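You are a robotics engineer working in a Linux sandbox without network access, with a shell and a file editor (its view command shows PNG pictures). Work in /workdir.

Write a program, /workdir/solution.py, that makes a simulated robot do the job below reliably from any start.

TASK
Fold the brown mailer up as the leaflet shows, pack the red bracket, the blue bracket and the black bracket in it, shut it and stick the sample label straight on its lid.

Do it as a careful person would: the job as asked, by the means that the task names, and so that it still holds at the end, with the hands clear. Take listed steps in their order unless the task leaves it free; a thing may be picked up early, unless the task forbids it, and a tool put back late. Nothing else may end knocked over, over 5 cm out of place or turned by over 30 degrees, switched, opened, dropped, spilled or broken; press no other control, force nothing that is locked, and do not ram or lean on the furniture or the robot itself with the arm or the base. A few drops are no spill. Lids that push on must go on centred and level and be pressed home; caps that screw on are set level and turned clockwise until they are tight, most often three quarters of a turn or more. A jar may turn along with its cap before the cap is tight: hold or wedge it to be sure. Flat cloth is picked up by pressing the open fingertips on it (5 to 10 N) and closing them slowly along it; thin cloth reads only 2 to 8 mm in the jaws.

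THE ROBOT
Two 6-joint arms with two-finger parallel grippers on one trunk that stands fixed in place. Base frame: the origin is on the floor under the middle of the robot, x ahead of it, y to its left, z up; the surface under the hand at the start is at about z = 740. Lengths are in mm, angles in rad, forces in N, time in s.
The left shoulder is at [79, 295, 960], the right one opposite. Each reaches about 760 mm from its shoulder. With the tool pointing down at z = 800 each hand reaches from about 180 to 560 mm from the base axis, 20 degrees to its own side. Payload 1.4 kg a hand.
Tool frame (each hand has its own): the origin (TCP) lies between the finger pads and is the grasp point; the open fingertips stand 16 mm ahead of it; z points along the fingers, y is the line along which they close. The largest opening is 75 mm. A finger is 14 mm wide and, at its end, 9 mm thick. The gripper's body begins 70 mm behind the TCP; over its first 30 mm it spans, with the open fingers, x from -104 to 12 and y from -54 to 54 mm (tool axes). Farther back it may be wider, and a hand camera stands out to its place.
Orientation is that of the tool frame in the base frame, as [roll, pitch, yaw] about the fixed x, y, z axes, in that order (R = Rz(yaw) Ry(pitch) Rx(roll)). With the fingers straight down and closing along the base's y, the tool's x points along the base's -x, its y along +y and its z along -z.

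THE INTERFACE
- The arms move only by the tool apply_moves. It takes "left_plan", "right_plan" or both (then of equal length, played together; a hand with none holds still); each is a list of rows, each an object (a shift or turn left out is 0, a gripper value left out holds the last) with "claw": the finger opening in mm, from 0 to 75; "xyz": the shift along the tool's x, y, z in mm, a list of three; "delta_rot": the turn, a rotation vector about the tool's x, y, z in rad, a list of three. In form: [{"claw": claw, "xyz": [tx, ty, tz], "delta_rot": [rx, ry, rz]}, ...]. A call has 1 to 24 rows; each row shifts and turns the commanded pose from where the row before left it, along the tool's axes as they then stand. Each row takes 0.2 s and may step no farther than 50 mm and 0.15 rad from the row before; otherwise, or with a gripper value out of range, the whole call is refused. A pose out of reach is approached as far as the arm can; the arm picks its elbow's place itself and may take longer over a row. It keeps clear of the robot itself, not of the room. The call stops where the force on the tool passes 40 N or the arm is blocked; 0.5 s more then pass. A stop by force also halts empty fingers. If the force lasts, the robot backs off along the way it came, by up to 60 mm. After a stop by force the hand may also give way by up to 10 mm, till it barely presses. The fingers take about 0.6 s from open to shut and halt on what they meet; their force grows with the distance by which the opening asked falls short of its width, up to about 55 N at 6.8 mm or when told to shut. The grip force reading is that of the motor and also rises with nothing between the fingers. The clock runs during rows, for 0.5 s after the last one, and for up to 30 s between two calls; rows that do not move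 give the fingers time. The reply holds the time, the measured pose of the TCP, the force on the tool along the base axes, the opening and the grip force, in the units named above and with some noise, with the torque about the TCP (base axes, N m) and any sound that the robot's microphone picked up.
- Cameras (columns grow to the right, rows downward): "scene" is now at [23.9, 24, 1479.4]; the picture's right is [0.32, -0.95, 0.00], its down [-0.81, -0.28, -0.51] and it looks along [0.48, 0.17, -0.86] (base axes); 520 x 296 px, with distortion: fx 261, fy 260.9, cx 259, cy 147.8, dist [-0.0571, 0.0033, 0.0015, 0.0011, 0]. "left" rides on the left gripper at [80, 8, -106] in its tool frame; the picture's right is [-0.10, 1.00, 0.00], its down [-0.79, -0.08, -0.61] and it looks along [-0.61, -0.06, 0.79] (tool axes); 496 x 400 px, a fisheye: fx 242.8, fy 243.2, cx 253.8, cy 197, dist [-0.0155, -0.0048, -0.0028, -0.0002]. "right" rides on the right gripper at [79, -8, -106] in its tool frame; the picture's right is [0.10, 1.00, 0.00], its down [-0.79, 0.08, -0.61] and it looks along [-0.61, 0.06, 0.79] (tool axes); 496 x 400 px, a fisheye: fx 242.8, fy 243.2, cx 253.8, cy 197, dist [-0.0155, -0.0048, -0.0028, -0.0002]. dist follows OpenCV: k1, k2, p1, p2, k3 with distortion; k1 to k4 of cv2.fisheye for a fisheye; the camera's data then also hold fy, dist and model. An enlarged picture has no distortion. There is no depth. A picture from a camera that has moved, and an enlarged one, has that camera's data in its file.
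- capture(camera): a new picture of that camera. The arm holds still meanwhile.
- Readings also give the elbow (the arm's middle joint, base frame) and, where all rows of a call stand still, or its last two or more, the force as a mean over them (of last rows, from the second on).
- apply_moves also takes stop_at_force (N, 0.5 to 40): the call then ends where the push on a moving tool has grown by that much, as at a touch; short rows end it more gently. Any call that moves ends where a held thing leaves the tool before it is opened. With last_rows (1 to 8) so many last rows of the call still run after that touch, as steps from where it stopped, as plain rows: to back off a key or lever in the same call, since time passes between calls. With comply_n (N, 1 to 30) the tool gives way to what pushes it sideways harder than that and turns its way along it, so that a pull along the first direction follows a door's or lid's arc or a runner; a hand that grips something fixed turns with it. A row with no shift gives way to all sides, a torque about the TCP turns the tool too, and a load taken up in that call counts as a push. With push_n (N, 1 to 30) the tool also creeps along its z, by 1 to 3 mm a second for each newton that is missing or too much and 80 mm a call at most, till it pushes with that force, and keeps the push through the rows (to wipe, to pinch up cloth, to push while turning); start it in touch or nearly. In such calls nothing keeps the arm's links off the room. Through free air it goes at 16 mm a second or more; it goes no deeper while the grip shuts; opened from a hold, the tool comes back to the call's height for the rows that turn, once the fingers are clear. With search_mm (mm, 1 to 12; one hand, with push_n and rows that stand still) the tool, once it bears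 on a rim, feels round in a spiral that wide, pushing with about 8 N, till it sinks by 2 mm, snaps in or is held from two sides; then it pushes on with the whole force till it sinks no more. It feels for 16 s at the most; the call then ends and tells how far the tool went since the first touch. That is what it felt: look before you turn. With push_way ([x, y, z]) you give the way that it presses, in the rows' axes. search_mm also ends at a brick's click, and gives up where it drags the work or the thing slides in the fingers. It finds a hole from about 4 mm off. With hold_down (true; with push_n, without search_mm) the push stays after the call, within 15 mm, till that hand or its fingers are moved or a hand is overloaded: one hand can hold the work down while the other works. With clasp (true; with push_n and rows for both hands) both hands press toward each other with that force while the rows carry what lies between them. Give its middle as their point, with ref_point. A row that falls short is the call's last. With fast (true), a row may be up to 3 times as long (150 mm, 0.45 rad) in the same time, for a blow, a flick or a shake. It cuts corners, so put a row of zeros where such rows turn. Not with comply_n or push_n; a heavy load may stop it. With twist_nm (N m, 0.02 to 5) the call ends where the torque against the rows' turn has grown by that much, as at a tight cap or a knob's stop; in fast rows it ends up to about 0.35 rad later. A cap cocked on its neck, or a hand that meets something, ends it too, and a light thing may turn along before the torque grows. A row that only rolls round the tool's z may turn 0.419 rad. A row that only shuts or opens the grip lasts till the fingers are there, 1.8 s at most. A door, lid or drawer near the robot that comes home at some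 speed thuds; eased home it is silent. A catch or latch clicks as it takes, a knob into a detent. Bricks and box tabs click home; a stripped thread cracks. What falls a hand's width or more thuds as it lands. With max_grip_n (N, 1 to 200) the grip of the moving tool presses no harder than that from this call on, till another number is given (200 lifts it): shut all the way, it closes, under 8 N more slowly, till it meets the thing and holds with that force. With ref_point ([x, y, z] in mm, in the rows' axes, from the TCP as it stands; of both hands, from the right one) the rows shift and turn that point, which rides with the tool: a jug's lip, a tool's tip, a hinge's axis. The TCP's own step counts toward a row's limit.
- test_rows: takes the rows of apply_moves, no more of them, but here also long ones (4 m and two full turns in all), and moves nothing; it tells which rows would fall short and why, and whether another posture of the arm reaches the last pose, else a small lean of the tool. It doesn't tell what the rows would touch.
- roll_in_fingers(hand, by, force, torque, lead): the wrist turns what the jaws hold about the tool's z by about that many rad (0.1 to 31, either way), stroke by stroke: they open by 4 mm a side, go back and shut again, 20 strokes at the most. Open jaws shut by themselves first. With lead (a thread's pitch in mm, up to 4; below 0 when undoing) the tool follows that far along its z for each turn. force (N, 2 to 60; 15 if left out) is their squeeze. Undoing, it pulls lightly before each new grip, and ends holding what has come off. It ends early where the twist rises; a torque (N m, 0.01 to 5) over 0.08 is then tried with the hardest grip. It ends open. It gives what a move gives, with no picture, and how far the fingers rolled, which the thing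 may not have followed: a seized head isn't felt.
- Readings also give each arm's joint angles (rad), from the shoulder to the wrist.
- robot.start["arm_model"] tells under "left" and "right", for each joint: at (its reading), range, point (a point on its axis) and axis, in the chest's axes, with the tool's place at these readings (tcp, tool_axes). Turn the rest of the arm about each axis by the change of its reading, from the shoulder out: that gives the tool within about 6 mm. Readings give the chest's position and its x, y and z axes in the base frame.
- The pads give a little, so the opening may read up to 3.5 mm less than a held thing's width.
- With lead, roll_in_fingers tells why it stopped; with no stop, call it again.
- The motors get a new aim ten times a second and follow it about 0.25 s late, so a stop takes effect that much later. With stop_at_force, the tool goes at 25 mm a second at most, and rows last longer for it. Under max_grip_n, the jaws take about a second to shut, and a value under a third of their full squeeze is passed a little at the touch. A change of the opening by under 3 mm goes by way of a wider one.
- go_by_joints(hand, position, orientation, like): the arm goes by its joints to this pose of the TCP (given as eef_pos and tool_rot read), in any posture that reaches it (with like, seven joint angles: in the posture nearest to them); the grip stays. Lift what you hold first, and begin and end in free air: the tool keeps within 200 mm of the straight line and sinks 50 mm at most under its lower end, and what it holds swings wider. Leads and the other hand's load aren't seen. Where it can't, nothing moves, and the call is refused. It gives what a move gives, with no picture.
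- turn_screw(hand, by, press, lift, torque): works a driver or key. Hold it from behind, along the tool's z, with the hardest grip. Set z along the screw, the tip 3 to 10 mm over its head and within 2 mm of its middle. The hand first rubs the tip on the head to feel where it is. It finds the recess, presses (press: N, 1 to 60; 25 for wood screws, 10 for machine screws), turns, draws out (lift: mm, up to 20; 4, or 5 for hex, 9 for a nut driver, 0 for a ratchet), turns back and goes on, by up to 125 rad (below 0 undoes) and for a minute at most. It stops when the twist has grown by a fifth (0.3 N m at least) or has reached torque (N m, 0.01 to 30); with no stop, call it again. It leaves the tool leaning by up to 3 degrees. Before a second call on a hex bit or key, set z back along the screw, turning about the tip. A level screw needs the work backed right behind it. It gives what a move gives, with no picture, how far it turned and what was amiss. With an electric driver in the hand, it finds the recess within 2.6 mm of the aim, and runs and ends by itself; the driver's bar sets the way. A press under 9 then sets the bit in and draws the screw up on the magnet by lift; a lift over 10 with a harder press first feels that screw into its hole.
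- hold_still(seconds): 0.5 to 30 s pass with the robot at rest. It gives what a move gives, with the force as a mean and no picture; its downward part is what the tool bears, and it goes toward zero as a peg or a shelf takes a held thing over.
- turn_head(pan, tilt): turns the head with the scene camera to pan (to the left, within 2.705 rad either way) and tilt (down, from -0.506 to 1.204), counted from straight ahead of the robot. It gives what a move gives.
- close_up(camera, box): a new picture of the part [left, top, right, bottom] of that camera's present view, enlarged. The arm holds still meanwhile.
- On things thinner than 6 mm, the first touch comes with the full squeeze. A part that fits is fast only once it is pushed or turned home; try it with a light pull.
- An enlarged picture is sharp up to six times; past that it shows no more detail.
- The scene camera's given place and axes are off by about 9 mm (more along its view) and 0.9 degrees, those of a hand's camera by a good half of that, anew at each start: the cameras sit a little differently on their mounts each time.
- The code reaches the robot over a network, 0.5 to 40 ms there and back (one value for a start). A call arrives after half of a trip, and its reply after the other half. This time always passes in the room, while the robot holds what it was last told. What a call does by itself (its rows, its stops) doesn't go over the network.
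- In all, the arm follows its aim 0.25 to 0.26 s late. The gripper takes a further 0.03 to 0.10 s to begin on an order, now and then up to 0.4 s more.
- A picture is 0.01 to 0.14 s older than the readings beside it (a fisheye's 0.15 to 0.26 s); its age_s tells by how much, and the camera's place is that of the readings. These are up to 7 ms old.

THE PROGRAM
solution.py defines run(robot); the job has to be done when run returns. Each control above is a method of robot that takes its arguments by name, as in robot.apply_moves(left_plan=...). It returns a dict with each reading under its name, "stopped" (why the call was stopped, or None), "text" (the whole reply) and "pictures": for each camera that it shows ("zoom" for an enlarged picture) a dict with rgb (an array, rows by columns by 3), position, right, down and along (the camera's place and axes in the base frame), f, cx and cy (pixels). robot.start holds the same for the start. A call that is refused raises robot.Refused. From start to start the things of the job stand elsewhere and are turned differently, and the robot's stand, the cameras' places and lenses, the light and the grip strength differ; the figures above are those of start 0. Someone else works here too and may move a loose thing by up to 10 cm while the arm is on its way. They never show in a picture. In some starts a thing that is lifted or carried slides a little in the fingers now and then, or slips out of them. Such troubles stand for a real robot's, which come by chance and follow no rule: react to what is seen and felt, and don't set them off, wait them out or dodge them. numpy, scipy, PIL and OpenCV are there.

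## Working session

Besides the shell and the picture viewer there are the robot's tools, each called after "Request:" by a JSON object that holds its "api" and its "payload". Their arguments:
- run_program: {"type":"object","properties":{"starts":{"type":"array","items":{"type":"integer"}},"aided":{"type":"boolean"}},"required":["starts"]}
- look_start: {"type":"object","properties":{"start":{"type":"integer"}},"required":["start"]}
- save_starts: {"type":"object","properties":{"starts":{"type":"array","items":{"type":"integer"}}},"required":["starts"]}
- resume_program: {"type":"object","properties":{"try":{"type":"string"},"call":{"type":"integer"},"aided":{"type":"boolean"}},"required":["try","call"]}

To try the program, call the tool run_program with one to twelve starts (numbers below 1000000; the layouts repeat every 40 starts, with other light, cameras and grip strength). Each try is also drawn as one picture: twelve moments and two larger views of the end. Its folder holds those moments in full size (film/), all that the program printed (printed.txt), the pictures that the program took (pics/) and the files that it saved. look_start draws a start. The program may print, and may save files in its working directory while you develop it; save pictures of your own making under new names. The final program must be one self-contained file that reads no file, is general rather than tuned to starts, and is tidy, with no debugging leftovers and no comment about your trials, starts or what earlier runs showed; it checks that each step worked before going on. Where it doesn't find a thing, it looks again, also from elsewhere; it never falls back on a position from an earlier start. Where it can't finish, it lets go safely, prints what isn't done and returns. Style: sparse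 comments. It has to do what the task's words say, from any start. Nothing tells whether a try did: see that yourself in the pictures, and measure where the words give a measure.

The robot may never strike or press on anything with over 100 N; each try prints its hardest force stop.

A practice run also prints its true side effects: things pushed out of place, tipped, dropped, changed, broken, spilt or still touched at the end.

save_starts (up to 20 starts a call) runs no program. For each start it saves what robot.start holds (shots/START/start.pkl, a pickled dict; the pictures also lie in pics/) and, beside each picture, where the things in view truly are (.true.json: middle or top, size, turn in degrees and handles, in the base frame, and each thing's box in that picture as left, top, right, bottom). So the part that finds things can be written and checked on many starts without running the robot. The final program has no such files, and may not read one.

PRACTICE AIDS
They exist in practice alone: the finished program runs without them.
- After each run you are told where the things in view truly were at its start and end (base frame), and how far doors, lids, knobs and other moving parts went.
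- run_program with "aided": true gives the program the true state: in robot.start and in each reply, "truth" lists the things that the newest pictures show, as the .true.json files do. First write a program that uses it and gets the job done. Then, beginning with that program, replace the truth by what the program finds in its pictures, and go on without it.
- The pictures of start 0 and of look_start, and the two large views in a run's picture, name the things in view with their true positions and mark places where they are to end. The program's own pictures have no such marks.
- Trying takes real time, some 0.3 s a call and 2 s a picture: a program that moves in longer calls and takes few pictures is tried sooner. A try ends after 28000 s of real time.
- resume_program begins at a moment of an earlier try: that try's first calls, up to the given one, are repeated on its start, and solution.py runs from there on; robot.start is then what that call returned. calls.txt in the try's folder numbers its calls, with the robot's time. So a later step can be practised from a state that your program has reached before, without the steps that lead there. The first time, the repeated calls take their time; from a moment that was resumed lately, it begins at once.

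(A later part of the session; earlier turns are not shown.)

```bash
cd /workdir; sed -n 95,303p src/a_base.py; cat exp/dev.py
```

```text
def wrap(a, period=2 * np.pi):
    return (a + period / 2) % period - period / 2


def blend(a, b, s):
    turn = rot(s * rotvec(b[:3, :3] @ a[:3, :3].T))
    return frame(turn @ a[:3, :3], (1 - s) * a[:3, 3] + s * b[:3, 3])


def gap(a, b):
    return np.linalg.norm(a[:3, 3] - b[:3, 3]), np.linalg.norm(rotvec(a[:3, :3].T @ b[:3, :3]))


def shifted(poses, d):
    return frame(p=d) @ poses


def turns(v):
    """Rotation matrices for a stack of rotation vectors."""
    return Rotation.from_rotvec(v.reshape(-1, 3)).as_matrix().reshape(v.shape[:-1] + (3, 3))


def tipped(axis, degrees):
    return turns(np.multiply.outer(rad(degrees), axis))


def stack(r, p):
    t = np.zeros(np.broadcast_shapes(r.shape[:-2], np.shape(p)[:-1]) + (4, 4))
    t[..., :3, :3], t[..., :3, 3], t[..., 3, 3] = r, p, 1
    return t


def backed(poses, distance):
    return poses @ frame(p=(0, 0, -distance))


def read_pose(reply, hand):
    r = Rotation.from_euler("xyz", reply[hand + "_tool_rot"]).as_matrix()
    return frame(r, reply[hand + "_eef_pos"])


# ---------------------------------------------------------------- arms

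WRIST = vec(-44, 0, -166.3)
JOINTS = [0, 1, 3, 4, 5, 6]
MASSES = vec(0, 1.4, 1.0, 0.45, 0.4, 0.7)
GIVE = vec(0, 0.00075, 0.0003, 0.0055, 0.007, 0)  # unread bending, rad per N m
SOFT = 1 / vec(80, 80, 80, 10.5, 10, 10)  # the motors' yield, rad per N m
DRAG = vec(2.5, 7, 4, 4, 6, 4.5) / 1000  # how far friction makes each joint trail, rad
CROOK = np.arctan2(60, 245)
TIP = vec(1, 0, 16)


class Arm:
    """Kinematics. `error` holds the joints' offsets from their readings, then the shoulder's misplacement."""

    def __init__(self, hand, start):
        model = start["arm_model"][hand]
        chest = np.array(start["chest position"], float)
        self.hand = hand
        self.side = 1 if hand == "left" else -1
        self.points = np.array(model["point"])[JOINTS] + chest
        self.axes = unit(np.array(model["axis"])[JOINTS])
        self.twists = [np.r_[np.c_[np.cross(np.eye(3), a), np.cross(p, a)], np.zeros((1, 4))]
                       for p, a in zip(self.points, self.axes)]
        self.zero = np.array(model["at"])[JOINTS]
        self.limits = np.array(model["range"])[JOINTS]
        axes = Rotation.from_matrix(np.array(model["tool_axes"]).T).as_matrix()
        self.tool = frame(axes, model["tcp"] + chest)
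        self.error = np.zeros(11)
        self.command = read_pose(start, hand)
        self.astray = 0.0
        self.claw, self.contact = 75.0, TIP
        self.bias = np.zeros(6)
        self.want = self.push = np.zeros(6)
        self.note(start)
        self.forget()

    def forget(self):
        """Takes where the arm is for where it should be."""
        self.aim, self.want, self.push = self.pose, self.q, np.zeros(3)
        self.trend = self.lag = np.zeros(6)

    def note(self, reply):
        self.q = np.array(reply[self.hand + "_joint angles"])[JOINTS]
        self.lag = (self.want - self.q) * self.push.any()
        self.read = read_pose(reply, self.hand)
        self.force = np.array(reply[self.hand + "_wrist_force"])
        self.width, self.squeeze = reply[self.hand + "_width"], reply[self.hand + "_grip_force"]

    def links(self, q):
        t, out = np.eye(4), []
        for twist, d in zip(self.twists, (q - self.zero).T[..., None, None]):
            t = t @ (np.eye(4) + np.sin(d) * twist + (1 - np.cos(d)) * (twist @ twist))
            out.append(t)
        return out

    def fk(self, q):
        return self.links(q)[-1] @ self.tool

    def ik(self, goal):
        """Joint angles for one pose or a stack of them; nan beyond reach."""
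        x, y, z, p = np.moveaxis(goal[..., :3, :], -1, 0)
        wrist = p + WRIST[0] * x + WRIST[2] * z - self.points[0] * (1, 1, 0) - self.points[1] * Z
        bearing = np.arctan2(wrist[..., 1], wrist[..., 0])
        out = np.stack([np.cos(bearing), np.sin(bearing), 0 * bearing], -1)
        pitch = np.arctan2(dot(z, out), z[..., 2]) % (2 * np.pi)
        r, h = dot(wrist, out) - 20 - 74 * np.sin(pitch), wrist[..., 2] - 74 * np.cos(pitch)
        upper, fore = 264.0, np.hypot(60, 245)
        with np.errstate(invalid="ignore"):
            elbow = np.arccos((r * r + h * h - upper ** 2 - fore ** 2) / (2 * upper * fore))
        shoulder = np.arctan2(r, h) - np.arctan2(fore * np.sin(elbow), upper + fore * np.cos(elbow))
        across = np.cos(pitch)[..., None] * out - np.sin(pitch)[..., None] * Z
        return np.stack([-self.side * bearing, shoulder, elbow + CROOK, pitch - shoulder - elbow - CROOK,
                         np.arccos(np.clip(-self.side * dot(z, np.cross(Z, out)), -1, 1)),
                         self.side * np.arctan2(dot(y, across), dot(x, across))], -1)

    def margin(self, q):
        return np.nan_to_num(np.minimum(q - self.limits[:, 0], self.limits[:, 1] - q).min(-1), nan=-1)

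    def sag(self, q):
        """The joints' unread bending under the arm's weight; left out for a stack of postures."""
        if q.ndim > 1:
            return 0
        links = self.links(q)
        p = np.array([at(l, p) for l, p in zip(links, self.points)])
        axes = np.array([l[:3, :3] @ a for l, a in zip(links, self.axes)])
        centres = np.array([p[0], (p[1] + p[2]) / 2, (p[2] + p[3]) / 2, p[4], p[5],
                            at(links[-1] @ self.tool, (-40, 0, -90))])
        moments = np.cumsum((MASSES[:, None] * centres)[::-1], 0)[::-1] - np.cumsum(MASSES[::-1])[::-1, None] * p
        return GIVE * 9.81e-3 * (moments[:, 0] * axes[:, 1] - moments[:, 1] * axes[:, 0])

    def shoulder(self, error):
        return frame(p=error[6:9]) @ hinge(self.points[0], (error[9], error[10], 0), 1)

    def truly(self, q, error=None, sag=None):
        error = self.error if error is None else error
        return self.shoulder(error) @ self.fk(q + error[:6] + (self.sag(q) if sag is None else sag))

    def solve(self, goal):
        """Joint readings that put the tool truly at goal."""
        q = self.ik(inv(self.shoulder(self.error)) @ goal)
        return q - self.error[:6] - self.sag(q)

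    def strain(self, q, force):
        """How far the command has to lead each joint for the tips to press with a force."""
        links = self.links(q)
        tip = links[-1] @ self.tool @ np.r_[self.contact, 1]
        return SOFT / 1000 * np.stack([dot(l[..., :3, :3] @ a, np.cross((tip - l @ np.r_[p, 1])[..., :3], force))
                                       for l, a, p in zip(links, self.axes, self.points)], -1)

    def stretch(self, a, b):
        """The gap between two postures. Much beyond 1, the robot takes the arm for blocked."""
        d = self.fk(a) - self.fk(b)
        return np.maximum(np.linalg.norm(d[..., :3, 3], axis=-1) / 96, np.linalg.norm(d[..., :3, :3], axis=(-2, -1)) / 0.395)

    def order(self, goal, push):
        """The next pose to command so that the tool is at goal while its tips press with push (N)."""
        q = self.solve(goal)
        if self.margin(q) < 0:
            raise Failed("a pose is out of the %s arm's reach" % self.hand)
        self.trend = np.clip(self.trend + (q - self.want) / 0.004, -1, 1)
        self.aim, self.want, self.push = goal, q, push
        lead = DRAG * self.trend - self.bias
        if push.any():
            more = self.strain(q, push)
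            full = self.stretch(q, q + more)
            lagging = max(self.stretch(q - self.lag, q + more) - full, 0)
            lead = lead + more * min(1, np.clip(1.13 - lagging, 0.5, 1) / full)
        return self.fk(np.clip(q + lead, self.limits[:, 0] + 0.015, self.limits[:, 1] - 0.015))

    @property
    def pose(self):
        return self.truly(self.q)


# ---------------------------------------------------------------- cameras

def camera_pose(pic):
    axes = np.column_stack([pic["right"], pic["down"], pic["along"]])
    return frame(Rotation.from_matrix(axes).as_matrix(), pic["position"])


def pixels(pic, q):
    x, y, z = q[..., 0], q[..., 1], q[..., 2]
    if pic.get("model") == "fisheye":
        r = np.hypot(x, y) + 1e-9
        th = np.arctan2(r, z)
        s = th * np.polyval(np.r_[pic["dist"][::-1], 1], th * th) / r
        u, v = x * s, y * s
    else:
        u, v = x / np.maximum(z, 1), y / np.maximum(z, 1)
        if pic.get("model") == "radial":
            k1, k2, p1, p2, k3 = pic["dist"]
            r2 = np.minimum(u * u + v * v, 3)
            s = 1 + r2 * (k1 + r2 * (k2 + r2 * k3))
            u, v = (u * s + 2 * p1 * u * v + p2 * (r2 + 2 * u * u),
                    v * s + p1 * (r2 + 2 * v * v) + 2 * p2 * u * v)
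    return np.stack([pic["cx"] + pic["f"] * u, pic["cy"] + pic.get("fy", pic["f"]) * v], -1)


def project(pic, cam, points):
    return pixels(pic, at(inv(cam), points))


def sample(image, uv):
    return map_coordinates(image, [uv[..., 1], uv[..., 0]], order=1, cval=np.nan)
import pickle, base64, zlib, time
np.set_printoptions(suppress=True,linewidth=200,precision=2)
_call=Rig.call
def _counted(self,name,**a):
    self.ncalls=getattr(self,'ncalls',0)+1
    r=_call(self,name,**a)
    odd=[l for l in r['text'].split('\n') if not l.startswith(('clock','left_','right_','chest','head pan','taken','stops so far')) and 'joints allow' not in l and 'times; it has' not in l]
    if odd or r['stopped']: print('  [%d]'%self.ncalls,' | '.join(odd).replace('; the commanded pose is now the measured one','').replace(', approached as far as the arm can','')[:200])
    if 'truth' in r: self.truth=r['truth']
    return r
Rig.call=_counted
def dump(obj,name,calls):
    class P(pickle.Pickler):
        def persistent_id(s,o):
            if o is ROBOT[0]: return 'robot'
            if isinstance(o,type) and o.__name__ in MINE: return o.__name__
    with open(name+'.state','wb') as f: P(f).dump(obj)
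def undump(data,robot):
    import io
    class U(pickle.Unpickler):
        def persistent_load(s,k): return robot if k=='robot' else globals()[k]
    ROBOT[0]=robot
    return U(io.BytesIO(data)).load()
ROBOT=[object()]; MINE=('Rig','Arm','Eye','Box','Bench','Job','View')
```

```bash
cd /workdir; cat tr.sh; bash tr.sh 134_start51 1326 1340 | cut -c1-220; sed -n '1334,1338p' runs/134_start51/calls.txt | cut -c1-400; cat exp/aid.py | head -120
```

```text
awk -v a=$2 -v b=$3 '{n=substr($1,2)+0} n>=a && n<=b' runs/$1/trace.txt | sed 's/\[ */[/g; s/\. */ /g; s/ \]/]/g; s/-0\([] ]\)/0\1/g; s/ d0 t0//; s/  */ /g' | cut -c1-110
#1326 m l [-30 -20 6] err [0 0 1] [0 0 0] w35 9/36 g0 F3 
#1327 m l [-32 -22 4] err [-2 -2 -1] [0 0 0] w35 9/36 g0 F20 
#1333 m r [195 1 7] err [6 -1 2] [-1 -1 0] w74 7/75 g0 F4 
#1334 m r [194 -1 5] err [6 -3 -1] [-1 -1 0] w74 7/75 g0 F7 
#1335 m l [-29 -22 4] err [1 -2 -1] [-1 0 0] w35 9/36 g0 F19 
#1336 m l [-28 -22 4] err [3 -2 -1] [0 0 0] w35 9/36 g0 F20 
1334 2612.7 s apply_moves
1335 2614.4 s apply_moves
1336 2615.8 s apply_moves
1337 2618.1 s apply_moves
1338 2618.1 s close_up
NAMES={'front wall':'front','back wall':'back','lid':'lid','tuck':'tuck','tuck flap':'tuck','lid tuck':'tuck'}
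for _s in SIDES: NAMES.update({_s+' outer wall':_s+' outer',_s+' wall top':_s+' top',_s+' inner wall':_s+' inner',_s+' front ear':_s+' front ear',_s+' back ear':_s+' back ear',_s+' lid wing':_s+' wing'})
MINE=MINE+('Watch',)
def pz(T): return '(%.0f %.0f %.0f)'%(*T[:2,3],np.degrees(yaw_of(T)))
def sh(n): return ''.join(w[0] for w in n.split()) if ' ' in n else n
def tpose(t,z=TABLE): return flat(*t['centre'][:2],rad(t['yaw']),z)
_look=Watch.look
def _look2(self,camera,points=None,pad=8):
    v=_look(self,camera,points,pad); v.truth=getattr(self.rig,'truth',[]); v.arms={h:(a.pose,a.q.copy(),a.width) for h,a in self.rig.arms.items()}
    return v
Watch.look=_look2
def record(self,kind,views,**more):
    out=[dict(png=cv2.imencode('.png',v.pic['rgb'][...,::-1])[1].tobytes(),pic={k:x for k,x in v.pic.items() if k!='rgb'},cam=v.cam,camera=v.camera,tone=self.rig.eyes[v.camera].tone,robot=v.robot,truth=v.truth) for v in views]
    with open('obs.pkl','ab') as f: pickle.dump(dict(kind=kind,call=self.rig.ncalls,views=out,blocks=dict(self.bench.blocks),front=self.bench.front,gauge=getattr(self,'gauge',None),locked=list(self.locked),packed=list(self.packed),step=getattr(self,'step',''),**more),f)
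def true_box(self,views):
    ang=dict(getattr(self,'true',self.box).angles); pose=None; tilt=0; seen=set()
    for v in views:
        for t in v.truth:
            n=t['name'].replace('brown mailer ','')
            if 'now' in t and n in NAMES: ang[NAMES[n]]=t['now']; seen.add(NAMES[n])
            if t['name']=='brown mailer': pose=tpose(t); tilt=t['tilt']
    if pose is None: pose=self.box.pose
    else:
        if not hasattr(self,'gauge'): self.gauge=self.box.pose@inv(pose); print('gauge',at(self.gauge,pose[:3,3])-pose[:3,3],np.degrees(yaw_of(self.gauge)).round(1))
        pose=self.gauge@pose
    for n in ang:
        if n not in seen and self.doubt.get(n,0)>6: ang[n]=self.box.angles[n]
    b=Box(pose,ang); b.tilt=tilt; b.seen=seen
    return b
def telling(self,old,new,hand):
    d=distances(new.pose,old.pose); s=' '.join('%s=%.0f'%(sh(k),v) for k,v in new.angles.items() if abs(v-getattr(self,'said',{}).get(k,0))>2.5)
    self.said=dict(getattr(self,'said',{}),**{k:v for k,v in new.angles.items() if abs(v-getattr(self,'said',{}).get(k,0))>2.5})
    if s or d>4: print('   #%d'%self.rig.ncalls,(pz(new.pose)+' d%.0f'%d if d>4 else ''),'tilt%d'%new.tilt if new.tilt>2 else '',s)
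def _observe(self,hand=None):
    views=self.views(hand); more=[]; b=true_box(self,views)
    for n in [n for n,d in self.doubt.items() if d>6][:4]:
        if n not in b.seen:
            x,y,z=b.cloud([n]).mean(0); self.rig.call('turn_head',pan=float(np.arctan2(y,x)),tilt=float(min(1.2,np.arctan2(1479-z,np.hypot(x,y)-30))))
            more.append(self.look('scene')); b=true_box(self,views+more)
    if more: self.rig.call('turn_head',pan=0.1,tilt=1.035)
    record(self,'box',views,hand=hand,prior=(self.box.pose,dict(self.box.angles),dict(self.doubt)),true=(b.pose,b.angles,b.seen,b.tilt))
    telling(self,self.box,b,hand); self.true=b; self.box=Box(b.pose,b.angles); self.doubt={n:d for n,d in self.doubt.items() if n not in b.seen and d<24}
_real=Watch.observe
def _observe_un(self,hand=None):
    seen=[]; old,doubt=self.box,dict(self.doubt); self.look=lambda *b:(seen.append(Watch.look(self,*b)),seen[-1])[1]
    try: _real(self,hand)
    finally:
        del self.look
        new=self.box; new.tilt=0; err=''
        if any(v.truth for v in seen):
            self.box=old; b=self.true=true_box(self,seen); self.box=new; new.tilt=b.tilt
            err=' '.join('%s:%.0f/%.0f'%(sh(k),new.angles[k],b.angles[k]) for k in b.seen if abs(new.angles[k]-b.angles[k])>(7 if k.split()[-1] not in ('top','inner') else 14) and not (k.split()[0] in self.locked and 'wing' not in k))
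            if distances(new.pose,b.pose)>6: err+=' pose%s'%pz(b.pose)
            record(self,'box',seen,hand=hand,prior=(old.pose,dict(old.angles),doubt),true=(b.pose,b.angles,b.seen,b.tilt))
        else: record(self,'box',seen,hand=hand,prior=(old.pose,dict(old.angles),doubt),true=(new.pose,new.angles,set(),0))
        telling(self,old,new,hand)
        if err or len(seen)>3: print('   ERR#%d'%self.rig.ncalls,err,'%dviews'%len(seen) if len(seen)>3 else '')
Watch.observe=_observe_un if globals().get('UNAIDED') else _observe
_lol=Watch.label_on_lid
def _lol2(self):
    p=_lol(self); print('   label',None if p is None else '%s %.1f'%(p[:2,3].round(),np.degrees(wrap(yaw_of(p),np.pi)))); return p
Watch.label_on_lid=_lol2
_approach=Job.approach
def _approach2(self,make,mate=None,look=None):
    import traceback
    f=traceback.extract_stack()[-2].name
    try: w=_approach(self,make,mate,look)
    except Failed: print('   in',f); raise
    if w.room<4: print('   %s %s room %.0f'%(f,w.hand,w.room))
    return w
Job.approach=_approach2
_fp=Job.find_place
def _fp2(self,works,wishes=()):
    t=time.time(); p=_fp(self,works,wishes)
    print('   place',pz(p) if distances(p,self.box.pose)>1 else 'stay','%.0f'%self.rate(self.bench,works,p[None],-12)[0],['%.0f'%self.rate(self.bench,[w],p[None],-12)[0] for w in wishes],'%.0fs'%(time.time()-t)); return p
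Job.find_place=_fp2
_pending=Job.pending
def _pending2(self):
    what,step=_pending(self); self.step=(getattr(step,'func',step).__name__ if step else 'end'); self.nstep=getattr(self,'nstep',0)+1
    self.rig.last=None; dump(self,'s%d'%self.rig.ncalls,0)
    print('%s #%d %.0fs'%(self.step+''.join(' '+a[:3] for a in getattr(step,'args',())),self.rig.ncalls,time.time()-T0))
    if self.step in STOP or self.nfail>=MAXFAIL or self.nstep>STEPS: raise SystemExit
    return what,step
Job.pending=_pending2
_wd=Job.withdraw; Job.nfail=0
def _wd2(self):
    self.nfail+=1; print('   withdraw #%d'%self.rig.ncalls); self.rig.look('scene',zoom_box(self.rig,self.box.cloud(),30)); _wd(self)
Job.withdraw=_wd2
for _n in ('sight_bracket','sight_label'):
    def _w(self,*a,_f=getattr(Watch,_n),_n=_n):
        seen=[]; self.look=lambda *b: (seen.append(Watch.look(self,*b)),seen[-1])[1]
        try: p=_f(self,*a)
        finally: del self.look
        record(self,_n,seen,args=a,found=p); r=p
        if p is not None and _n=='sight_bracket':
            if p[1]: print('   lies',a[0])
            p=p[0]
        name=a[0]+' bracket' if _n=='sight_bracket' else 'sample label'; t=[t for t in seen[0].truth if t['name']==name]
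        if p is None: print('   no',name,'in',seen[0].camera)
        elif t and hasattr(self,'gauge'):
            e=inv(self.gauge@tpose(t[0],p[2,3]))@p; a=np.degrees(wrap(yaw_of(e),np.pi))
            if np.abs(e[:2,3]).max()>5 or abs(a)>10: print('   %s in %s off'%(name,seen[0].camera),e[:2,3].round(),a.round())
        return r
    setattr(Watch,_n,_w)
import sys,io
STEPS=globals().get('STEPS',99)
STOP=globals().get('STOP',()); MAXFAIL=globals().get('MAXFAIL',2)
def run(robot):
    global T0,print; T0=time.time()
    import builtins; print=lambda *a,**k: builtins.print(*a,**dict(dict(file=open('log.txt','a')),**k))
    try:
        if 'STATE' in globals():
            jobs=[undump(zlib.decompress(base64.b64decode(S)),robot) for S in STATE]
            job=min(jobs,key=lambda j:sum(np.abs(j.rig[h].q-np.array(robot.start[h+'_joint angles'])[JOINTS]).sum() for h in HANDS)); job.nfail=job.nstep=0; job.rig.ncalls0=job.rig.ncalls
            if 'prepare' in globals(): prepare(job)
        else:
            ROBOT[0]=robot; job=Job(robot); job.get_ready(); job.observe()
            if 'prepare' in globals(): prepare(job)
        job.work()
    except SystemExit: pass
```

```bash
cd /workdir; cat src/f_plan.py
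```

```text
# ---------------------------------------------------------------- the hand's bulk

AMPLE = 28  # gaps are not told apart beyond this


class Block:
    """A convex piece of the hand, from its rectangular sections (z, x from, x to, y from, y to)."""

    def __init__(self, *sections):
        corners = vec(*[(x, y, z) for z, x0, x1, y0, y1 in sections for x in (x0, x1) for y in (y0, y1)])
        self.corners = corners
        self.faces = np.unique(ConvexHull(corners).equations.round(5), axis=0).astype(np.float32)
        edges = [(k, k ^ bit) for k in range(len(corners)) for bit in (1, 2)] + list(enumerate(range(4, len(corners))))
        points = np.concatenate([np.linspace(corners[a], corners[b], 2 + int(np.ptp(corners[[a, b]], axis=0).max() / 38))
                                 for a, b in edges])
        self.points = points[np.unique((points / 13).round(), axis=0, return_index=True)[1]]

    def distance(self, points):
        """The least gap to each of a stack of clouds, given as (x, y, z) by clouds by points."""
        low, high = self.corners.min(0) - AMPLE, self.corners.max(0) + AMPLE
        near = np.logical_and.reduce([(p > a) & (p < b) for p, a, b in zip(points, np.float32(low), np.float32(high))])
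        found = np.full(near.shape, AMPLE, np.float32)
        found[near] = (self.faces[:, :3] @ points[:, near] + self.faces[:, 3:]).max(0)
        return found.min(1)


FINGER = [Block((16, -6, 8, 0, 9), (0, -22, 8, 0, 10), (-32, -56, 8, 0, 17)),
          Block((-32, -56, 8, 0, 17), (-50, -90, 8, 0, 26), (-66, -90, 8, 0, 28))]
BODY = [Block((-58, -92, 10, -44, 44), (-70, -104, 12, -54, 54), (-126, -102, 11, -56, 56)),
        Block((-96, 0, 100, -28, 28), (-140, 0, 108, -28, 28)),
        Block((-120, -80, -8, -36, 36), (-205, -84, -4, -40, 40))]

# Balls (x, y, z, radius) that stand for the hand, the two wrist links and the forearm.
BALLS = [vec(*b) for b in (
    [(-6, -3, -77, 19), (-66, 6, -68, 11), (-98, -35, -100, 8), (-100, 35, -98, 6), (-50, -35, -97, 9),
     (-44, 39, -99, 9), (-18, -54, -113, 6), (-12, 35, -97, 8), (-44, 4, -146, 34), (91, 0, -124, 10), (39, 2, -124, 4)],
    [(-2, 0, 2, 38), (66, 0, -9, 39)],
    [(0, -28, 13, 35), (2, 31, 12, 33), (68, 0, 83, 37), (-29, 0, 37, 9)],
    [(-53, 0, 0, 32), (-121, 0, 0, 29), (-178, 0, 8, 54), (-250, 0, 0, 42)])]
RADII = np.concatenate(BALLS)[:, 3]
LINKS = slice(len(BALLS[0]), None)
NOTHING = np.zeros((0, 3))


def spread(poses, points):
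    """Where points of the tool are at each of a stack of poses."""
    return points @ poses[..., :3, :3].swapaxes(-1, -2) + poses[..., None, :3, 3]


def hand_points(claw):
    finger = np.concatenate([b.points for b in FINGER]) + Y * claw / 2
    return np.concatenate([finger, finger * (1, -1, 1)] + [b.points for b in BODY])


def balls(arm, poses):
    q = arm.ik(inv(arm.shoulder(arm.error)) @ poses)
    bearing, pitch, fore = -arm.side * q[..., 0], q[..., 1:4].sum(-1), q[..., 1:3].sum(-1) - CROOK
    out = np.stack([np.cos(bearing), np.sin(bearing), 0 * bearing], -1)
    pivot = np.cross(Z, out)
    link = np.sin(pitch)[..., None] * out + np.cos(pitch)[..., None] * Z
    along = np.sin(fore)[..., None] * out + np.cos(fore)[..., None] * Z
    swing = np.cross(link, pivot)
    x, y, z, p = np.moveaxis(poses[..., :3, :], -1, 0)
    wrist = p + WRIST[0] * x + WRIST[2] * z
    frames = [(p, x, y, z), (wrist, swing, np.cross(z, swing), z),
              (wrist - 74 * link, swing, pivot, link), (wrist - 74 * link, along, pivot, np.cross(along, pivot))]
    return np.concatenate([o[..., None, :] + b[:, :3] @ np.stack(axes, -2) for b, (o, *axes) in zip(BALLS, frames)], -2)


def posture(arm):
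    """An arm's balls where the robot takes it to be, and where it is told to be."""
    return balls(arm, np.array([arm.fk(arm.q), arm.command]))


def as_read(arm, poses):
    return arm.fk(arm.solve(poses))


def apart(a, b):
    """The least gap between each of the arm postures a and all of the postures b."""
    b = b[np.isfinite(b).all((1, 2))]
    b, radii = b.reshape(-1, 3), np.tile(RADII, len(b))
    squares = (a * a).sum(-1)[..., None] + (b * b).sum(-1) - 2 * a @ b.T
    return ((np.sqrt(np.maximum(squares, 0)) - radii).min(-1, initial=999) - RADII).min(-1)


def gaps(poses, claw, cloud):
    """How far the fingers, and the rest of the hand, stay from a cloud at each of the poses."""
    found, cloud = np.full((2, len(poses)), 99.0), np.float32(np.c_[cloud, np.ones(len(cloud))].T)
    for first in range(0, len(poses) if cloud.size else 0, 64):
        points = np.float32(np.linalg.inv(poses[first:first + 64])[:, :3].swapaxes(0, 1)) @ cloud
        found[1, first:first + 64] = np.min([b.distance(points) for b in BODY], 0)
        points[1] = np.abs(points[1]) - claw / 2
        found[0, first:first + 64] = np.min([b.distance(points) for b in FINGER], 0)
    return found


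# ---------------------------------------------------------------- what stands about

class Bench:
    """The bench's front edge, and blocks (pose of the middle, half sizes) around all that must not be touched."""

    def __init__(self):
        self.front = 0.0
        self.blocks = {}

    def put(self, name, pose, xs, ys, zs):
        limits = vec(xs, ys, zs)
        self.blocks[name] = pose @ frame(p=limits.mean(1)), np.ptp(limits, axis=1) / 2

    def without(self, *names):
        bench = Bench()
        bench.front, bench.blocks = self.front, {name: block for name, block in self.blocks.items() if name not in names}
        return bench

    def solids(self, *names):
        return [np.maximum(at(pose, half * vec(*product((-1, 1), repeat=3))), (-9999, -9999, TABLE))
                for name, (pose, half) in self.blocks.items() if name in names]

    def distance(self, points, radii=0.0, but=()):
        """The least gap to the blocks for each of a stack of point sets."""
        least, points = np.full(len(points), 50.0), np.ascontiguousarray(np.moveaxis(points, -1, 0), np.float32)
        low, high = points.min(2).T - np.max(radii) - 50, points.max(2).T + np.max(radii) + 50
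        for name, (pose, half) in self.blocks.items():
            extent = np.abs(pose[:3, :3]) @ half
            near = ((low < pose[:3, 3] + extent) & (high > pose[:3, 3] - extent)).all(1)
            if name not in but and near.any():
                local = np.tensordot(np.float32(pose[:3, :3].T), points[:, near] - np.float32(pose[:3, 3, None, None]), 1)
                beyond = np.abs(local) - np.float32(half[:, None, None])
                found = np.sqrt((np.maximum(beyond, 0) ** 2).sum(0)) + np.minimum(beyond.max(0), 0)
                least[near] = np.minimum(least[near], (found - radii).min(1))
        return least


def trunk_gap(points):
    x, y, z = np.moveaxis(points, -1, 0)
    return np.minimum(*[np.hypot(np.maximum(a, 0), np.maximum(b, 0)) + np.minimum(np.maximum(a, b), 0)
                        for a, b in ((x - 166, z - 864), (x - 88, np.minimum(np.abs(y) - 240, z - 1000)))])


def reach(arm, poses):
    """How far, in mm, each pose is from the limits of the arm's reach."""
    q = arm.solve(poses)
    free = np.minimum(np.minimum(arm.margin(q), 2.5 - q[..., 2]) * 150, 64 * (q[..., 2] - CROOK) ** 2) - 3
    return np.where(free > 0, free, -99)


def told(arm, poses, pushes):
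    """Where the arm has to be told to go to press at these poses, and how far that stretches it."""
    q = np.nan_to_num(arm.solve(poses))
    more = arm.strain(q, pushes)
    stretch = arm.stretch(q, q + more)
    return arm.truly(q + more / np.maximum(stretch, 1)[:, None]), stretch


def postures(arm, legs):
    """The postures that an arm will pass through, or be told to, along legs."""
    poses, _, pushes = map(np.array, zip(*legs))
    return balls(arm, as_read(arm, np.r_[poses, told(arm, poses, pushes)[0]]))


def leeway(arm, bench, poses, claw, mate=None, but=(), push=0 * Z):
    """The least room that each pose leaves to the arm's limits, the trunk, the clutter and the other arm."""
    free = reach(arm, poses)
    k = np.flatnonzero(free > 0)
    if len(k):
        b, hand = balls(arm, poses[k]), spread(poses[k], hand_points(claw))
        found = [free[k], bench.distance(hand, 4, but), bench.distance(b[:, LINKS], RADII[LINKS] + 4)]
        stances = [(poses[k], b, hand)]
        if np.abs(push).max() > 3:
            orders, stretch = told(arm, poses[k], np.broadcast_to(push, (len(poses), 3))[k])
            found.append(125 - 100 * stretch)
            stances.append((orders, balls(arm, orders), spread(orders, hand_points(claw))))
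        for stance, b, hand in stances:
            found += [(trunk_gap(b) - RADII).min(1), trunk_gap(hand).min(1)]
            if mate is not None:
                found.append(0.7 * apart(balls(arm, as_read(arm, stance)), mate) - 4)
        free[k] = np.nan_to_num(np.min(found, 0), nan=-99)
    return free


def elbow_room(poses, claw, cloud, touched):
    """The least room that each pose leaves to the bench top and the mailer. The fingers may meet `touched`."""
    upper = hand_points(claw)
    free = (poses[:, 2, :3] @ upper[upper[:, 2] < -20].T).min(1) + poses[:, 2, 3] - TABLE
    k = np.flatnonzero(free > -5)
    fingers, body = gaps(poses[k], claw, touched)
    free[k] = np.min([free[k], body, np.where(fingers > 0, 99, 12 + 4 * fingers), *gaps(poses[k], claw, cloud)], 0)
    return free


def link_room(arm, poses, cloud):
    """The least room that the wrist and forearm leave to the mailer."""
    centres, cloud = balls(arm, poses)[:, LINKS], cloud[cloud[:, 2] > TABLE + 40][::2]
    squares = (centres * centres).sum(-1)[..., None] + (cloud * cloud).sum(-1) - 2 * centres @ cloud.T
    return (np.sqrt(np.abs(squares.min(-1, initial=1e4))) - RADII[LINKS]).min(1)


# ---------------------------------------------------------------- choosing among ways to move

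class Ways:
    """Ways for a hand to do one thing: each step has a stack of tool poses, one for each way."""

    def __init__(self, hand, cost=0.0, but=()):
        self.hand, self.cost, self.but, self.steps, self.grip = hand, cost, but, [], 0
        self.helper, self.together = None, slice(None)

    def helped(self, helper, together=slice(None)):
        """Names ways for the other hand, one of which has to fit in beside these steps."""
        self.helper, self.together = helper, together
        return self

    def add(self, poses, claw, cloud=NOTHING, touched=NOTHING, push=0 * Z):
        self.steps.append((poses, claw, cloud, touched, push))

    def rooms(self, arm, bench, mate, steps):
        free = np.full(len(steps[0][0]), 99.0)
        for poses, claw, _, _, push in steps:
            k = np.flatnonzero(free > -12)
            free[k] = np.minimum(free[k], leeway(arm, bench, poses[k], claw, mate, self.but, push))
        for poses, claw, cloud, touched, _ in steps:
            k = np.flatnonzero(free > -12)
            free[k] = np.min([free[k], elbow_room(poses[k], claw, cloud, touched), link_room(arm, poses[k], cloud) + 3], 0)
        return free

    def straying(self, near):
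        """A cost for starting away from where the hand is."""
        return 0 if near is None else np.minimum(np.linalg.norm((self.steps[0][0] - near) * (20, 20, 20, 0.1), axis=(1, 2)), 6)

    def scores(self, free, near=None):
        return np.minimum(free, 8) + np.minimum(free, 24) / 4 + 3 * np.minimum(free, 0) - self.cost - self.straying(near)

    def shared(self, rig, bench, steps, helping, free, order):
        """The room that is left to both hands, for the first few ways of an order."""
        left = np.full(len(free), -99.0)
        for k in order:
            if free[k] > left.max() < 10:
                mate = postures(rig[self.hand], [(poses[k], claw, push) for poses, claw, _, _, push in steps[self.together]])
                left[k] = min(free[k], self.helper.rooms(rig[self.helper.hand], bench, mate, helping).max())
        return left

    def choose(self, rig, bench, mate=None, near=None):
        """Notes the best way's number, legs, room and score."""
        free = self.rooms(rig[self.hand], bench, mate, self.steps)
        if self.helper:
            free = self.shared(rig, bench, self.steps, self.helper.steps, free, np.argsort(-self.scores(free, near))[:12])
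        scores = self.scores(free, near)
        self.way = k = np.argmax(scores)
        self.room, self.score = free[k], scores[k]
        self.legs = [(poses[k], claw, push) for poses, claw, _, _, push in self.steps]
        return self

    def groups(self):
        return [self.steps]

    @cached_property
    def sample(self):
        """Some of the ways that keep clear of the mailer itself."""
        samples = []
        for steps in self.groups():
            order, own = np.random.default_rng(0).permutation(len(steps[0][0])), np.zeros(0)
            while len(own) < len(order) and (own >= 4).sum() < 48:
                some = order[len(own):len(own) + 256]
                own = np.r_[own, np.min([elbow_room(poses[some], *more[:3]) for poses, *more in steps], 0)]
            samples.append(order[:len(own)][own >= min(own.max() - 4, 4)][:48])
        return samples

    def placed(self, rig, bench, shifts, floor):
        """The room of the best way, with the mailer moved by each of the shifts."""
        least = np.full(len(shifts), 99.0)
        for steps, good in zip(self.groups(), self.sample):
            best = np.full(len(shifts), -99.0)
            for some in np.split(good, [6]):
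                live = np.flatnonzero((least > floor) & (best < np.minimum(least, 18)))
                free = np.full((len(live), len(some)), 99.0)
                for check in (lambda poses, *_: reach(rig[self.hand], poses),
                              lambda poses, claw, push: leeway(rig[self.hand], bench, poses, claw, None, self.but, push)):
                    for poses, claw, _, _, push in steps:
                        n, k = np.nonzero(free > np.maximum(best[live], floor)[:, None])
                        free[n, k] = np.minimum(free[n, k], check(shifts[live[n]] @ poses[some[k]], claw,
                                                                  shifts[live[n], :3, :3] @ push))
                best[live] = np.maximum(best[live], free.max(1, initial=-99))
            least = np.minimum(least, best)
        for n in np.flatnonzero(least > floor) if self.helper else ():
            steps, helping = self.sampled(shifts[n]), self.helper.sampled(shifts[n])
            free = self.rooms(rig[self.hand], bench, None, steps)
            least[n] = self.shared(rig, bench, steps, helping, free, np.argsort(-free)[:4]).max()
        return least

    def sampled(self, shift):
        return [(shift @ poses[self.sample[0]], claw, NOTHING, NOTHING, shift[:3, :3] @ push) for poses, claw, _, _, push in self.steps]


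class Weave(Ways):
    """A motion whose steps may each be taken in an attitude of its own."""

    def groups(self):
        return [[step] for step in self.steps]

    def part(self, k):
        ways = Ways(self.hand, self.cost)
        ways.add(*self.steps[k])
        return ways

    def choose(self, rig, bench, mate=None, near=None):
        arm = rig[self.hand]
        frees = [self.rooms(arm, bench, mate, steps) for steps in self.groups()]
        total, before, trail = np.zeros(1), None, []
        for (poses, *_), free in zip(self.steps, frees):
            cost = np.maximum(16 - free, 0) ** 2 / 16 + self.cost + (0 if trail else self.straying(near))
            keep = np.argsort(cost)[:260]
            q = np.nan_to_num(arm.ik(poses[keep]), nan=9)
            turning = np.zeros(len(q)) if before is None else ((before[:, None] - q) ** 2 * (4, 2, 2, 2, 2, 1)).sum(-1)
            sums = total[:, None] + 8 * turning
            total, before = sums.min(0) + cost[keep], q
            trail.append((keep, sums.argmin(0)))
        k, picks = total.argmin(), []
        for keep, came in trail[::-1]:
            picks.insert(0, keep[k])
            k = came[k]
        self.room = self.score = min(free[k] for free, k in zip(frees, picks))
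        self.legs = [(poses[k], claw, push) for (poses, claw, _, _, push), k in zip(self.steps, picks)]
        return self


PLACES = np.array([flat(x, y, rad(yaw)) for x in range(300, 541, 20) for y in range(-120, 341, 25)
                   for yaw in range(-160, -29, 10)])
MISSES = np.array([flat(5 * x, 5 * y, rad(1.5 * x * y), 0) for x in (-1, 1) for y in (-1, 1)])


def distances(places, pose):
    """How far places lie from a pose, in mm, with turning counted in."""
    return np.linalg.norm((places - pose) * (110, 110, 0, 1), axis=(-2, -1))


def footing(bench, box, shifts):
    """The mailer's room among the clutter, and that of its base on the bench."""
    corners = spread(shifts, at(box.pose, list(product((-WALL_X, WALL_X), (-WALL_Y, WALL_Y), [0]))))
    cloud = box.cloud()
    cloud = cloud[np.unique((cloud / 36).round(), axis=0, return_index=True)[1]]
    cloud = spread(shifts, cloud)
    return np.min([corners[..., 0].min(1) - bench.front + 20, bench.distance(cloud, 6), trunk_gap(cloud).min(1)], 0)


def rate_places(rig, bench, places, states, needs, floor=0):
    """The least room that a stretch of work leaves if the mailer lies at each of the places."""
    shifts = places @ inv(states[0].pose)
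    free = np.full(len(places), 99.0)
    for rate in ([lambda s, b=b: footing(bench, b, s) for b in states]
                 + [lambda s, w=w: w.placed(rig, bench, s, floor) for w in needs]):
        k = np.flatnonzero(free > floor)
        if len(k):
            free[k] = np.minimum(free[k], rate(shifts[k]))
    return free


def slide(bench, box, place):
    """Poses along which the mailer can be slid to a place, and the room lacking on them."""
    middle = frame(p=at(inv(box.pose), box.cloud().mean(0)) * (1, 1, 0))
    start, end = (vec(*(t @ middle)[:2, 3], 200 * (wrap(yaw_of(t) + 1) - 1)) for t in (box.pose, place))
    rng, best = np.random.default_rng(0), (-np.inf,)
    for attempt in range(300):
        vias = [start + (end - start) * s + rng.normal(size=3) * 70 for s in np.sort(rng.random(min(attempt, 1 + attempt % 2)))]
        stations = [start] + vias + [end]
        line = np.concatenate([[start]] + [np.linspace(a, b, 2 + int(np.linalg.norm(b - a) / 22))[1:]
                                           for a, b in zip(stations, stations[1:])])
        poses = stack(turns(line[:, 2:] / 200 * Z), xyz(line[:, 0], line[:, 1], TABLE)) @ inv(middle)
        free = footing(bench, box, poses @ inv(box.pose))
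        steps = np.arange(len(free))
        room = (free - np.min([free[0] + steps - 2, free[-1] + steps[::-1] - 2, 0 * steps + 8], 0)).min()
        best = max(best, (min(room, 0) - len(poses) / 20, poses, room), key=lambda b: b[0])
        if best[2] >= 0 and (attempt == 0 or attempt > 60):
            break
    return best[1:]


# ---------------------------------------------------------------- through free air

def lifted(arm, pose, height):
    """Joints for a posture that high above a pose, drawn in toward the shoulder as far as need be."""
    inward = unit((arm.points[0] - pose[:3, 3]) * (1, 1, 0))
    q = arm.solve(np.array([shifted(pose, Z * height + inward * s) for s in np.arange(0, 200, 10)]))
    q = q[np.argmax(q[:, 2] > 0.7)] if (q[:, 2] > 0.7).any() else arm.q
    return np.clip(q, arm.limits[:, 0] + 0.08, arm.limits[:, 1] - 0.08)


def route(arm, bench, goal, claw, cloud, mate, but=(), high=False):
    """Tool poses along straight joint motions that keep clear of everything, and the room lacking on them."""
    start, end = arm.solve(arm.aim), arm.solve(goal)
    start = start if arm.margin(start) > 0 else arm.q
    if arm.margin(end) < 0:
        raise Failed("a pose is out of the %s arm's reach" % arm.hand)
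    rng, rest, best = np.random.default_rng(0), arm.solve(home_pose(arm)), (-np.inf, None)
    heights = [(0, 0), (40, 40), (100, 40), (40, 100), (100, 100), (160, 160), (220, 220)]
    for attempt in range(70):
        up, down = heights[attempt % 7]
        vias = [lifted(arm, arm.aim, up), lifted(arm, goal, down)] if up else []
        if attempt >= 7:
            middle = (start + end) / 2 if attempt % 2 else rest
            via = middle + rng.normal(size=6) * (0.2, 0.25, 0.25, 0.3, 0.35, 0.5) * (attempt > 20)
            vias.insert(len(vias) // 2, np.clip(via, arm.limits[:, 0] + 0.1, arm.limits[:, 1] - 0.1))
        stations = [start] + vias + [end]
        q = np.concatenate([np.linspace(a, b, 2 + int(np.abs((b - a) * (18, 18, 14, 11, 11, 11)).max()))[1:]
                            for a, b in zip(stations, stations[1:])])
        poses = arm.truly(q)
        ends = np.minimum(np.arange(len(q)) + 1, np.arange(len(q))[::-1])
        wanted, widest = np.minimum(ends * 6 - 4, 22), max(claw, arm.claw)
        score = (leeway(arm, bench, poses, widest, mate, but) - np.minimum(wanted, 14))[:-1].min(initial=9)
        if score > best[0]:
            free = np.min([elbow_room(poses, widest, cloud, NOTHING), elbow_room(poses, claw, cloud, NOTHING),
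                           link_room(arm, poses, cloud), spread(poses, hand_points(widest))[..., 2].min(1) - TABLE,
                           (backed(poses, -85)[:, 2, 3] - TABLE - 60) if high else 99 + 0 * ends], 0)
            best = max(best, (min(score, (free - wanted)[:-1].min(initial=9)), q), key=lambda b: b[0])
        if best[0] >= (0 if attempt < 14 else -5):
            break
    return [arm.truly(q) for q in best[1][:-1]] + [goal], best[0]


def home_pose(arm):
    return frame(attitude(180, 0, 22), (310, arm.side * 335, 1050))
```

```bash
cd /workdir; for s in 44 79 76; do python3 lg.py 134:$s | cut -c1-420 | tail -n 16; done
```

```text
close_side lef #430 1173s; place stay 13 [] 1s; [477] heard: click, click; #480 (470 187 -86) d19 lo=89 lt=97 li=82 lfe=81; ERR#480 lt:97/79 li:82/100 lfe:81/90; #489 lt=79 li=99 lfe=90
tuck_ears rig #489 1329s; place (440 255 -100) 18 ['-4', '-99'] 31s; #492 lw=-2; #515 rt=-3; tuck_ear right room 1; #523 rfe=81; tuck_ear right room 0; #534 rbe=91
raise_flap rig #542 1510s; place (480 105 -90) 13 ['-5'] 39s; #559 tuck=-0 rbe=94; #577 rt=22 ri=35; #591 ro=40 rt=19 ri=7 rbe=91
close_side rig #599 1710s; place (500 80 -110) 9 [] 18s; #602 front=86 rbe=95; #613 tuck=4 rbe=92; #624 rw=-4; [643] heard: click, click; #646 (507 90 -107) d12 ro=90 rt=91 ri=89; ERR#646 rfe:82/90; #654 (505 85 -108) d5 rt=80 ri=100 rfe=90 rw=-7
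pack bla #654 1864s; black bracket in scene off [-88. 457.] -58.0; place (460 105 -70) 12 ['-99'] 3s; #660 lfe=87; no black bracket in left; no black bracket in scene; black bracket in left off [ 4. -5.] 3.0
pack red #702 1953s; carry right room 1
pack blu #729 2003s
fold_flaps #754 2046s; place (400 -120 -100) 13 [] 8s; #757 front=89; #773 rw=-11; #780 tuck=1; #790 rw=32; #794 lw=2; #804 (400 -121 -99) d4 lid=-3 tuck=4 rw=170; #816 back=88 tuck=48 lw=-1; #829 tuck=51 lt=82 lw=31 rw=173; #833 lfe=85; #847 (401 -119 -98) d5 back=91 lid=24 tuck=48 li=102 lw=170 rw=106; place (420 55 -80) 16 ['14'] 14s; #855 lid=20 lw=104 rt=83
shut #855 2399s; #859 tuck=51 rw=103; [865] right meet 15.0; #867 rfe=93(x3)
WTT shut lid: a hand fell short; withdraw #871; [873] left meet 18.0; #884 back=62 lid=59 tuck=47 lw=63 rbe=89; ERR#884 back:62/90 lw:63/103 lid:59/20; #892 back=90 lid=21 tuck=50 lw=104
shut #892 2478s; [902] right meet 7.0; [907] right forearm leant 5 N; #914 (423 55 -81) d9 front=85 lid=47 tuck=86; #921 (429 49 -78) d11 lid=20 tuck=48
shut #921 2552s; [931] right meet 9.0; #934 (429 49 -78) d5 front=88 rw=106(x4)
WTT shut lid: a hand fell short; withdraw #938; [940] left meet 17.0; #951 back=63 lid=58 tuck=40 lw=70 rw=103; ERR#951 back:63/91 lw:70/103 lid:58/20 tuck:40/50; #959 back=91 lid=21 tuck=48 lw=104
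shut #959 2621s; [969] right meet 15.0; #971 (428 48 -78) d4 rfe=95(x3)
WTT shut lid: a hand fell short; withdraw #974; [976] left meet 18.0; #987 back=56 lid=67 tuck=39 lw=69 rw=98; #995 back=91 lid=21 tuck=48 lw=104 rw=103
shut #995 2694s
close_side lef #519 1284s; #540 (379 115 -124) d11; place (380 55 -120) 14 [] 100s; in pin
WTT roll left wall over: right hand has no free way; withdraw #556; #560 li=7
close_side lef #563 1470s; place (420 105 -110) 8 [] 8s; #579 (416 108 -110) d5 lt=15; #603 front=86 back=86; [623] heard: click, click; #626 (421 103 -109) d8 lo=88 lt=56 li=125 lfe=85; ERR#626 lt:56/80 li:125/99; #635 lt=79 li=99 lfe=90
tuck_ears rig #635 1671s; place (420 205 -120) 14 ['-15', '-99'] 16s; #650 (410 203 -120) d10; #653 lw=0; tuck_ear right room 3; #684 (417 209 -116) d5 rfe=87; tuck_ear right room 4; #696 (422 216 -112) d14 rfe=78 rbe=80 rw=45; #705 (420 213 -118) d17
raise_flap rig #705 1891s; place (440 230 -90) 15 ['-3'] 12s; #708 back=84; #719 (439 235 -89) d5 front=88 rfe=75; #729 back=87 lid=-3 tuck=0; curl right room -4; #740 rt=5 rbe=77; ERR#740 rw:42/57; #743 lw=-3 rw=57; curl right room -2; #754 back=85 ro=3 rt=27 ri=16; #768 front=85 ro=38 ri=1 rfe=86; #777 rt=23 rbe=83
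close_side rig #777 2125s; place (400 255 -80) 10 [] 5s; #791 lw=0; #836 (407 268 -72) d22 ro=98 rt=86 ri=102; ERR#836 rfe:86/109 ri:102/4 rt:86/59 rbe:85/104; #842 (394 275 -68) d19 ro=90 rt=84; ERR#842 rw:56/76 ri:103/4 rt:84/56; seat right room 0; seat right room -0; #857 ri=105 rw=72; ERR#857 ri:105/7
close_side rig #857 2332s; place (400 255 -80) 10 [] 7s; #860 ro=88; ERR#860 ri:106/8 rt:82/56; #871 (414 255 -77) d15 ro=81 rfe=78 rbe=68; ERR#871 ri:106/12; #874 lid=-0 lo=91 rt=80; ERR#874 rfe:78/88 ri:106/12 rbe:68/88; #885 (413 253 -79) d14 ro=77 ri=108 rbe=74; #888 front=88; #899 (407 252 -81) d17; #902 rt=77 rw=76; ERR#902 ri:109/24; #910 (409 253 -80) d5 front=90 lw=-2; [930] heard: click, click; #933 (413 25
pack bla #942 2544s; place (380 55 -110) 15 ['-108'] 2s; #948 rw=90; #960 rw=86
pack red #985 2621s
pack blu #1012 2667s; carry right room -5
fold_flaps #1039 2719s; place (320 -120 -110) 4 [] 4s; #1066 lt=82; #1076 rw=174; #1088 tuck=52; #1092 lw=-2; #1102 lw=33; #1107 lid=-3 li=103 lbe=86; #1123 (326 -127 -105) d12 back=88 lid=24 lt=85 lw=170 rw=103; place (420 130 -70) 14 ['9'] 17s; #1130 (320 -100 -97) d5 tuck=58 lw=104
shut #1130 2978s; #1133 lid=21; shut left room -2; in shut
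WTT shut lid: right hand has no room; withdraw #1137; #1145 (313 -99 -93) d10 tuck=53
shut #1149 3003s; place (340 105 -140) 13 [] 25s; in haul; withdraw #1149; shut left room -5; in shut
WTT shut lid: right hand has no room; withdraw #1160; #1168 (307 -99 -89) d10 tuck=48
shut #1172 3065s
lift_front #175 376s; place (440 230 -100) 16 ['-99'] 15s; #179 front=35; #195 (467 217 -97) d31 front=44
set_front #198 457s; place (440 230 -100) 16 [] 5s; #201 lt=3; #217 (453 228 -100) d13; pin right room 2; set_front left room 1; #245 front=85 lfe=-3
set_back #245 589s; place (460 305 -130) 16 [] 7s; #259 li=-3; #294 (456 305 -133) d11 back=85 lbe=-10 rbe=-11 rw=-8
tuck_ears lef #294 742s; place (460 130 -80) 19 ['14', '21'] 19s; #310 back=81 rfe=-3; #328 li=-0 lfe=82; #339 lbe=86; #347 lw=3
raise_flap lef #347 942s; place stay 20 ['20'] 3s; #368 lt=36 li=14; #371 rw=-11; #382 front=81 lo=39 lt=29 li=-3
close_side lef #390 1064s; place stay 20 [] 2s; #412 front=84 back=88; [427] heard: click, click; #430 (464 131 -79) d5 lo=89 lt=81 li=102; #438 li=100 lfe=90 lbe=90
tuck_ears rig #438 1213s; place (420 230 -100) 19 ['-2', '-5'] 25s; #455 rw=-8; tuck_ear right room -2; #472 rfe=74; tuck_ear right room 1; #483 rbe=89
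raise_flap rig #492 1406s; place (500 130 -100) 19 ['11'] 34s; #495 back=85 tuck=3; #506 ri=6; #527 rt=33 ri=15; #530 rt=37 ri=12; #541 ro=19; #544 lw=5 rt=33; #555 ro=33 ri=0; #564 lw=2
close_side rig #564 1634s; place stay 11 [] 2s; [603] heard: click, click; #606 (505 138 -98) d7 ro=90 rt=90 ri=96 rfe=85; #614 (503 134 -99) d5 rt=80 ri=100 rfe=90
pack bla #614 1763s; no blue bracket in scene; no blue bracket in scene; place (460 80 -60) 19 ['-99'] 3s; black bracket in left off [2. 5.] -1.0
pack red #657 1855s; no blue bracket in scene; no blue bracket in scene; red bracket in left off [-1. -8.] -2.0; carry left room 3; #681 lt=79 lfe=86
pack blu #685 1899s; no blue bracket in scene; no blue bracket in scene; blue bracket in left off [ -0. -10.] 1.0; in carry; withdraw #690; #698 tuck=-0; in carry
WTT pack blue bracket: right hand has no room; withdraw #700
pack blu #707 1938s; no blue bracket in scene; no blue bracket in scene; in carry; withdraw #709; in carry
WTT pack blue bracket: left hand has no room; withdraw #713
pack blu #720 1958s
```

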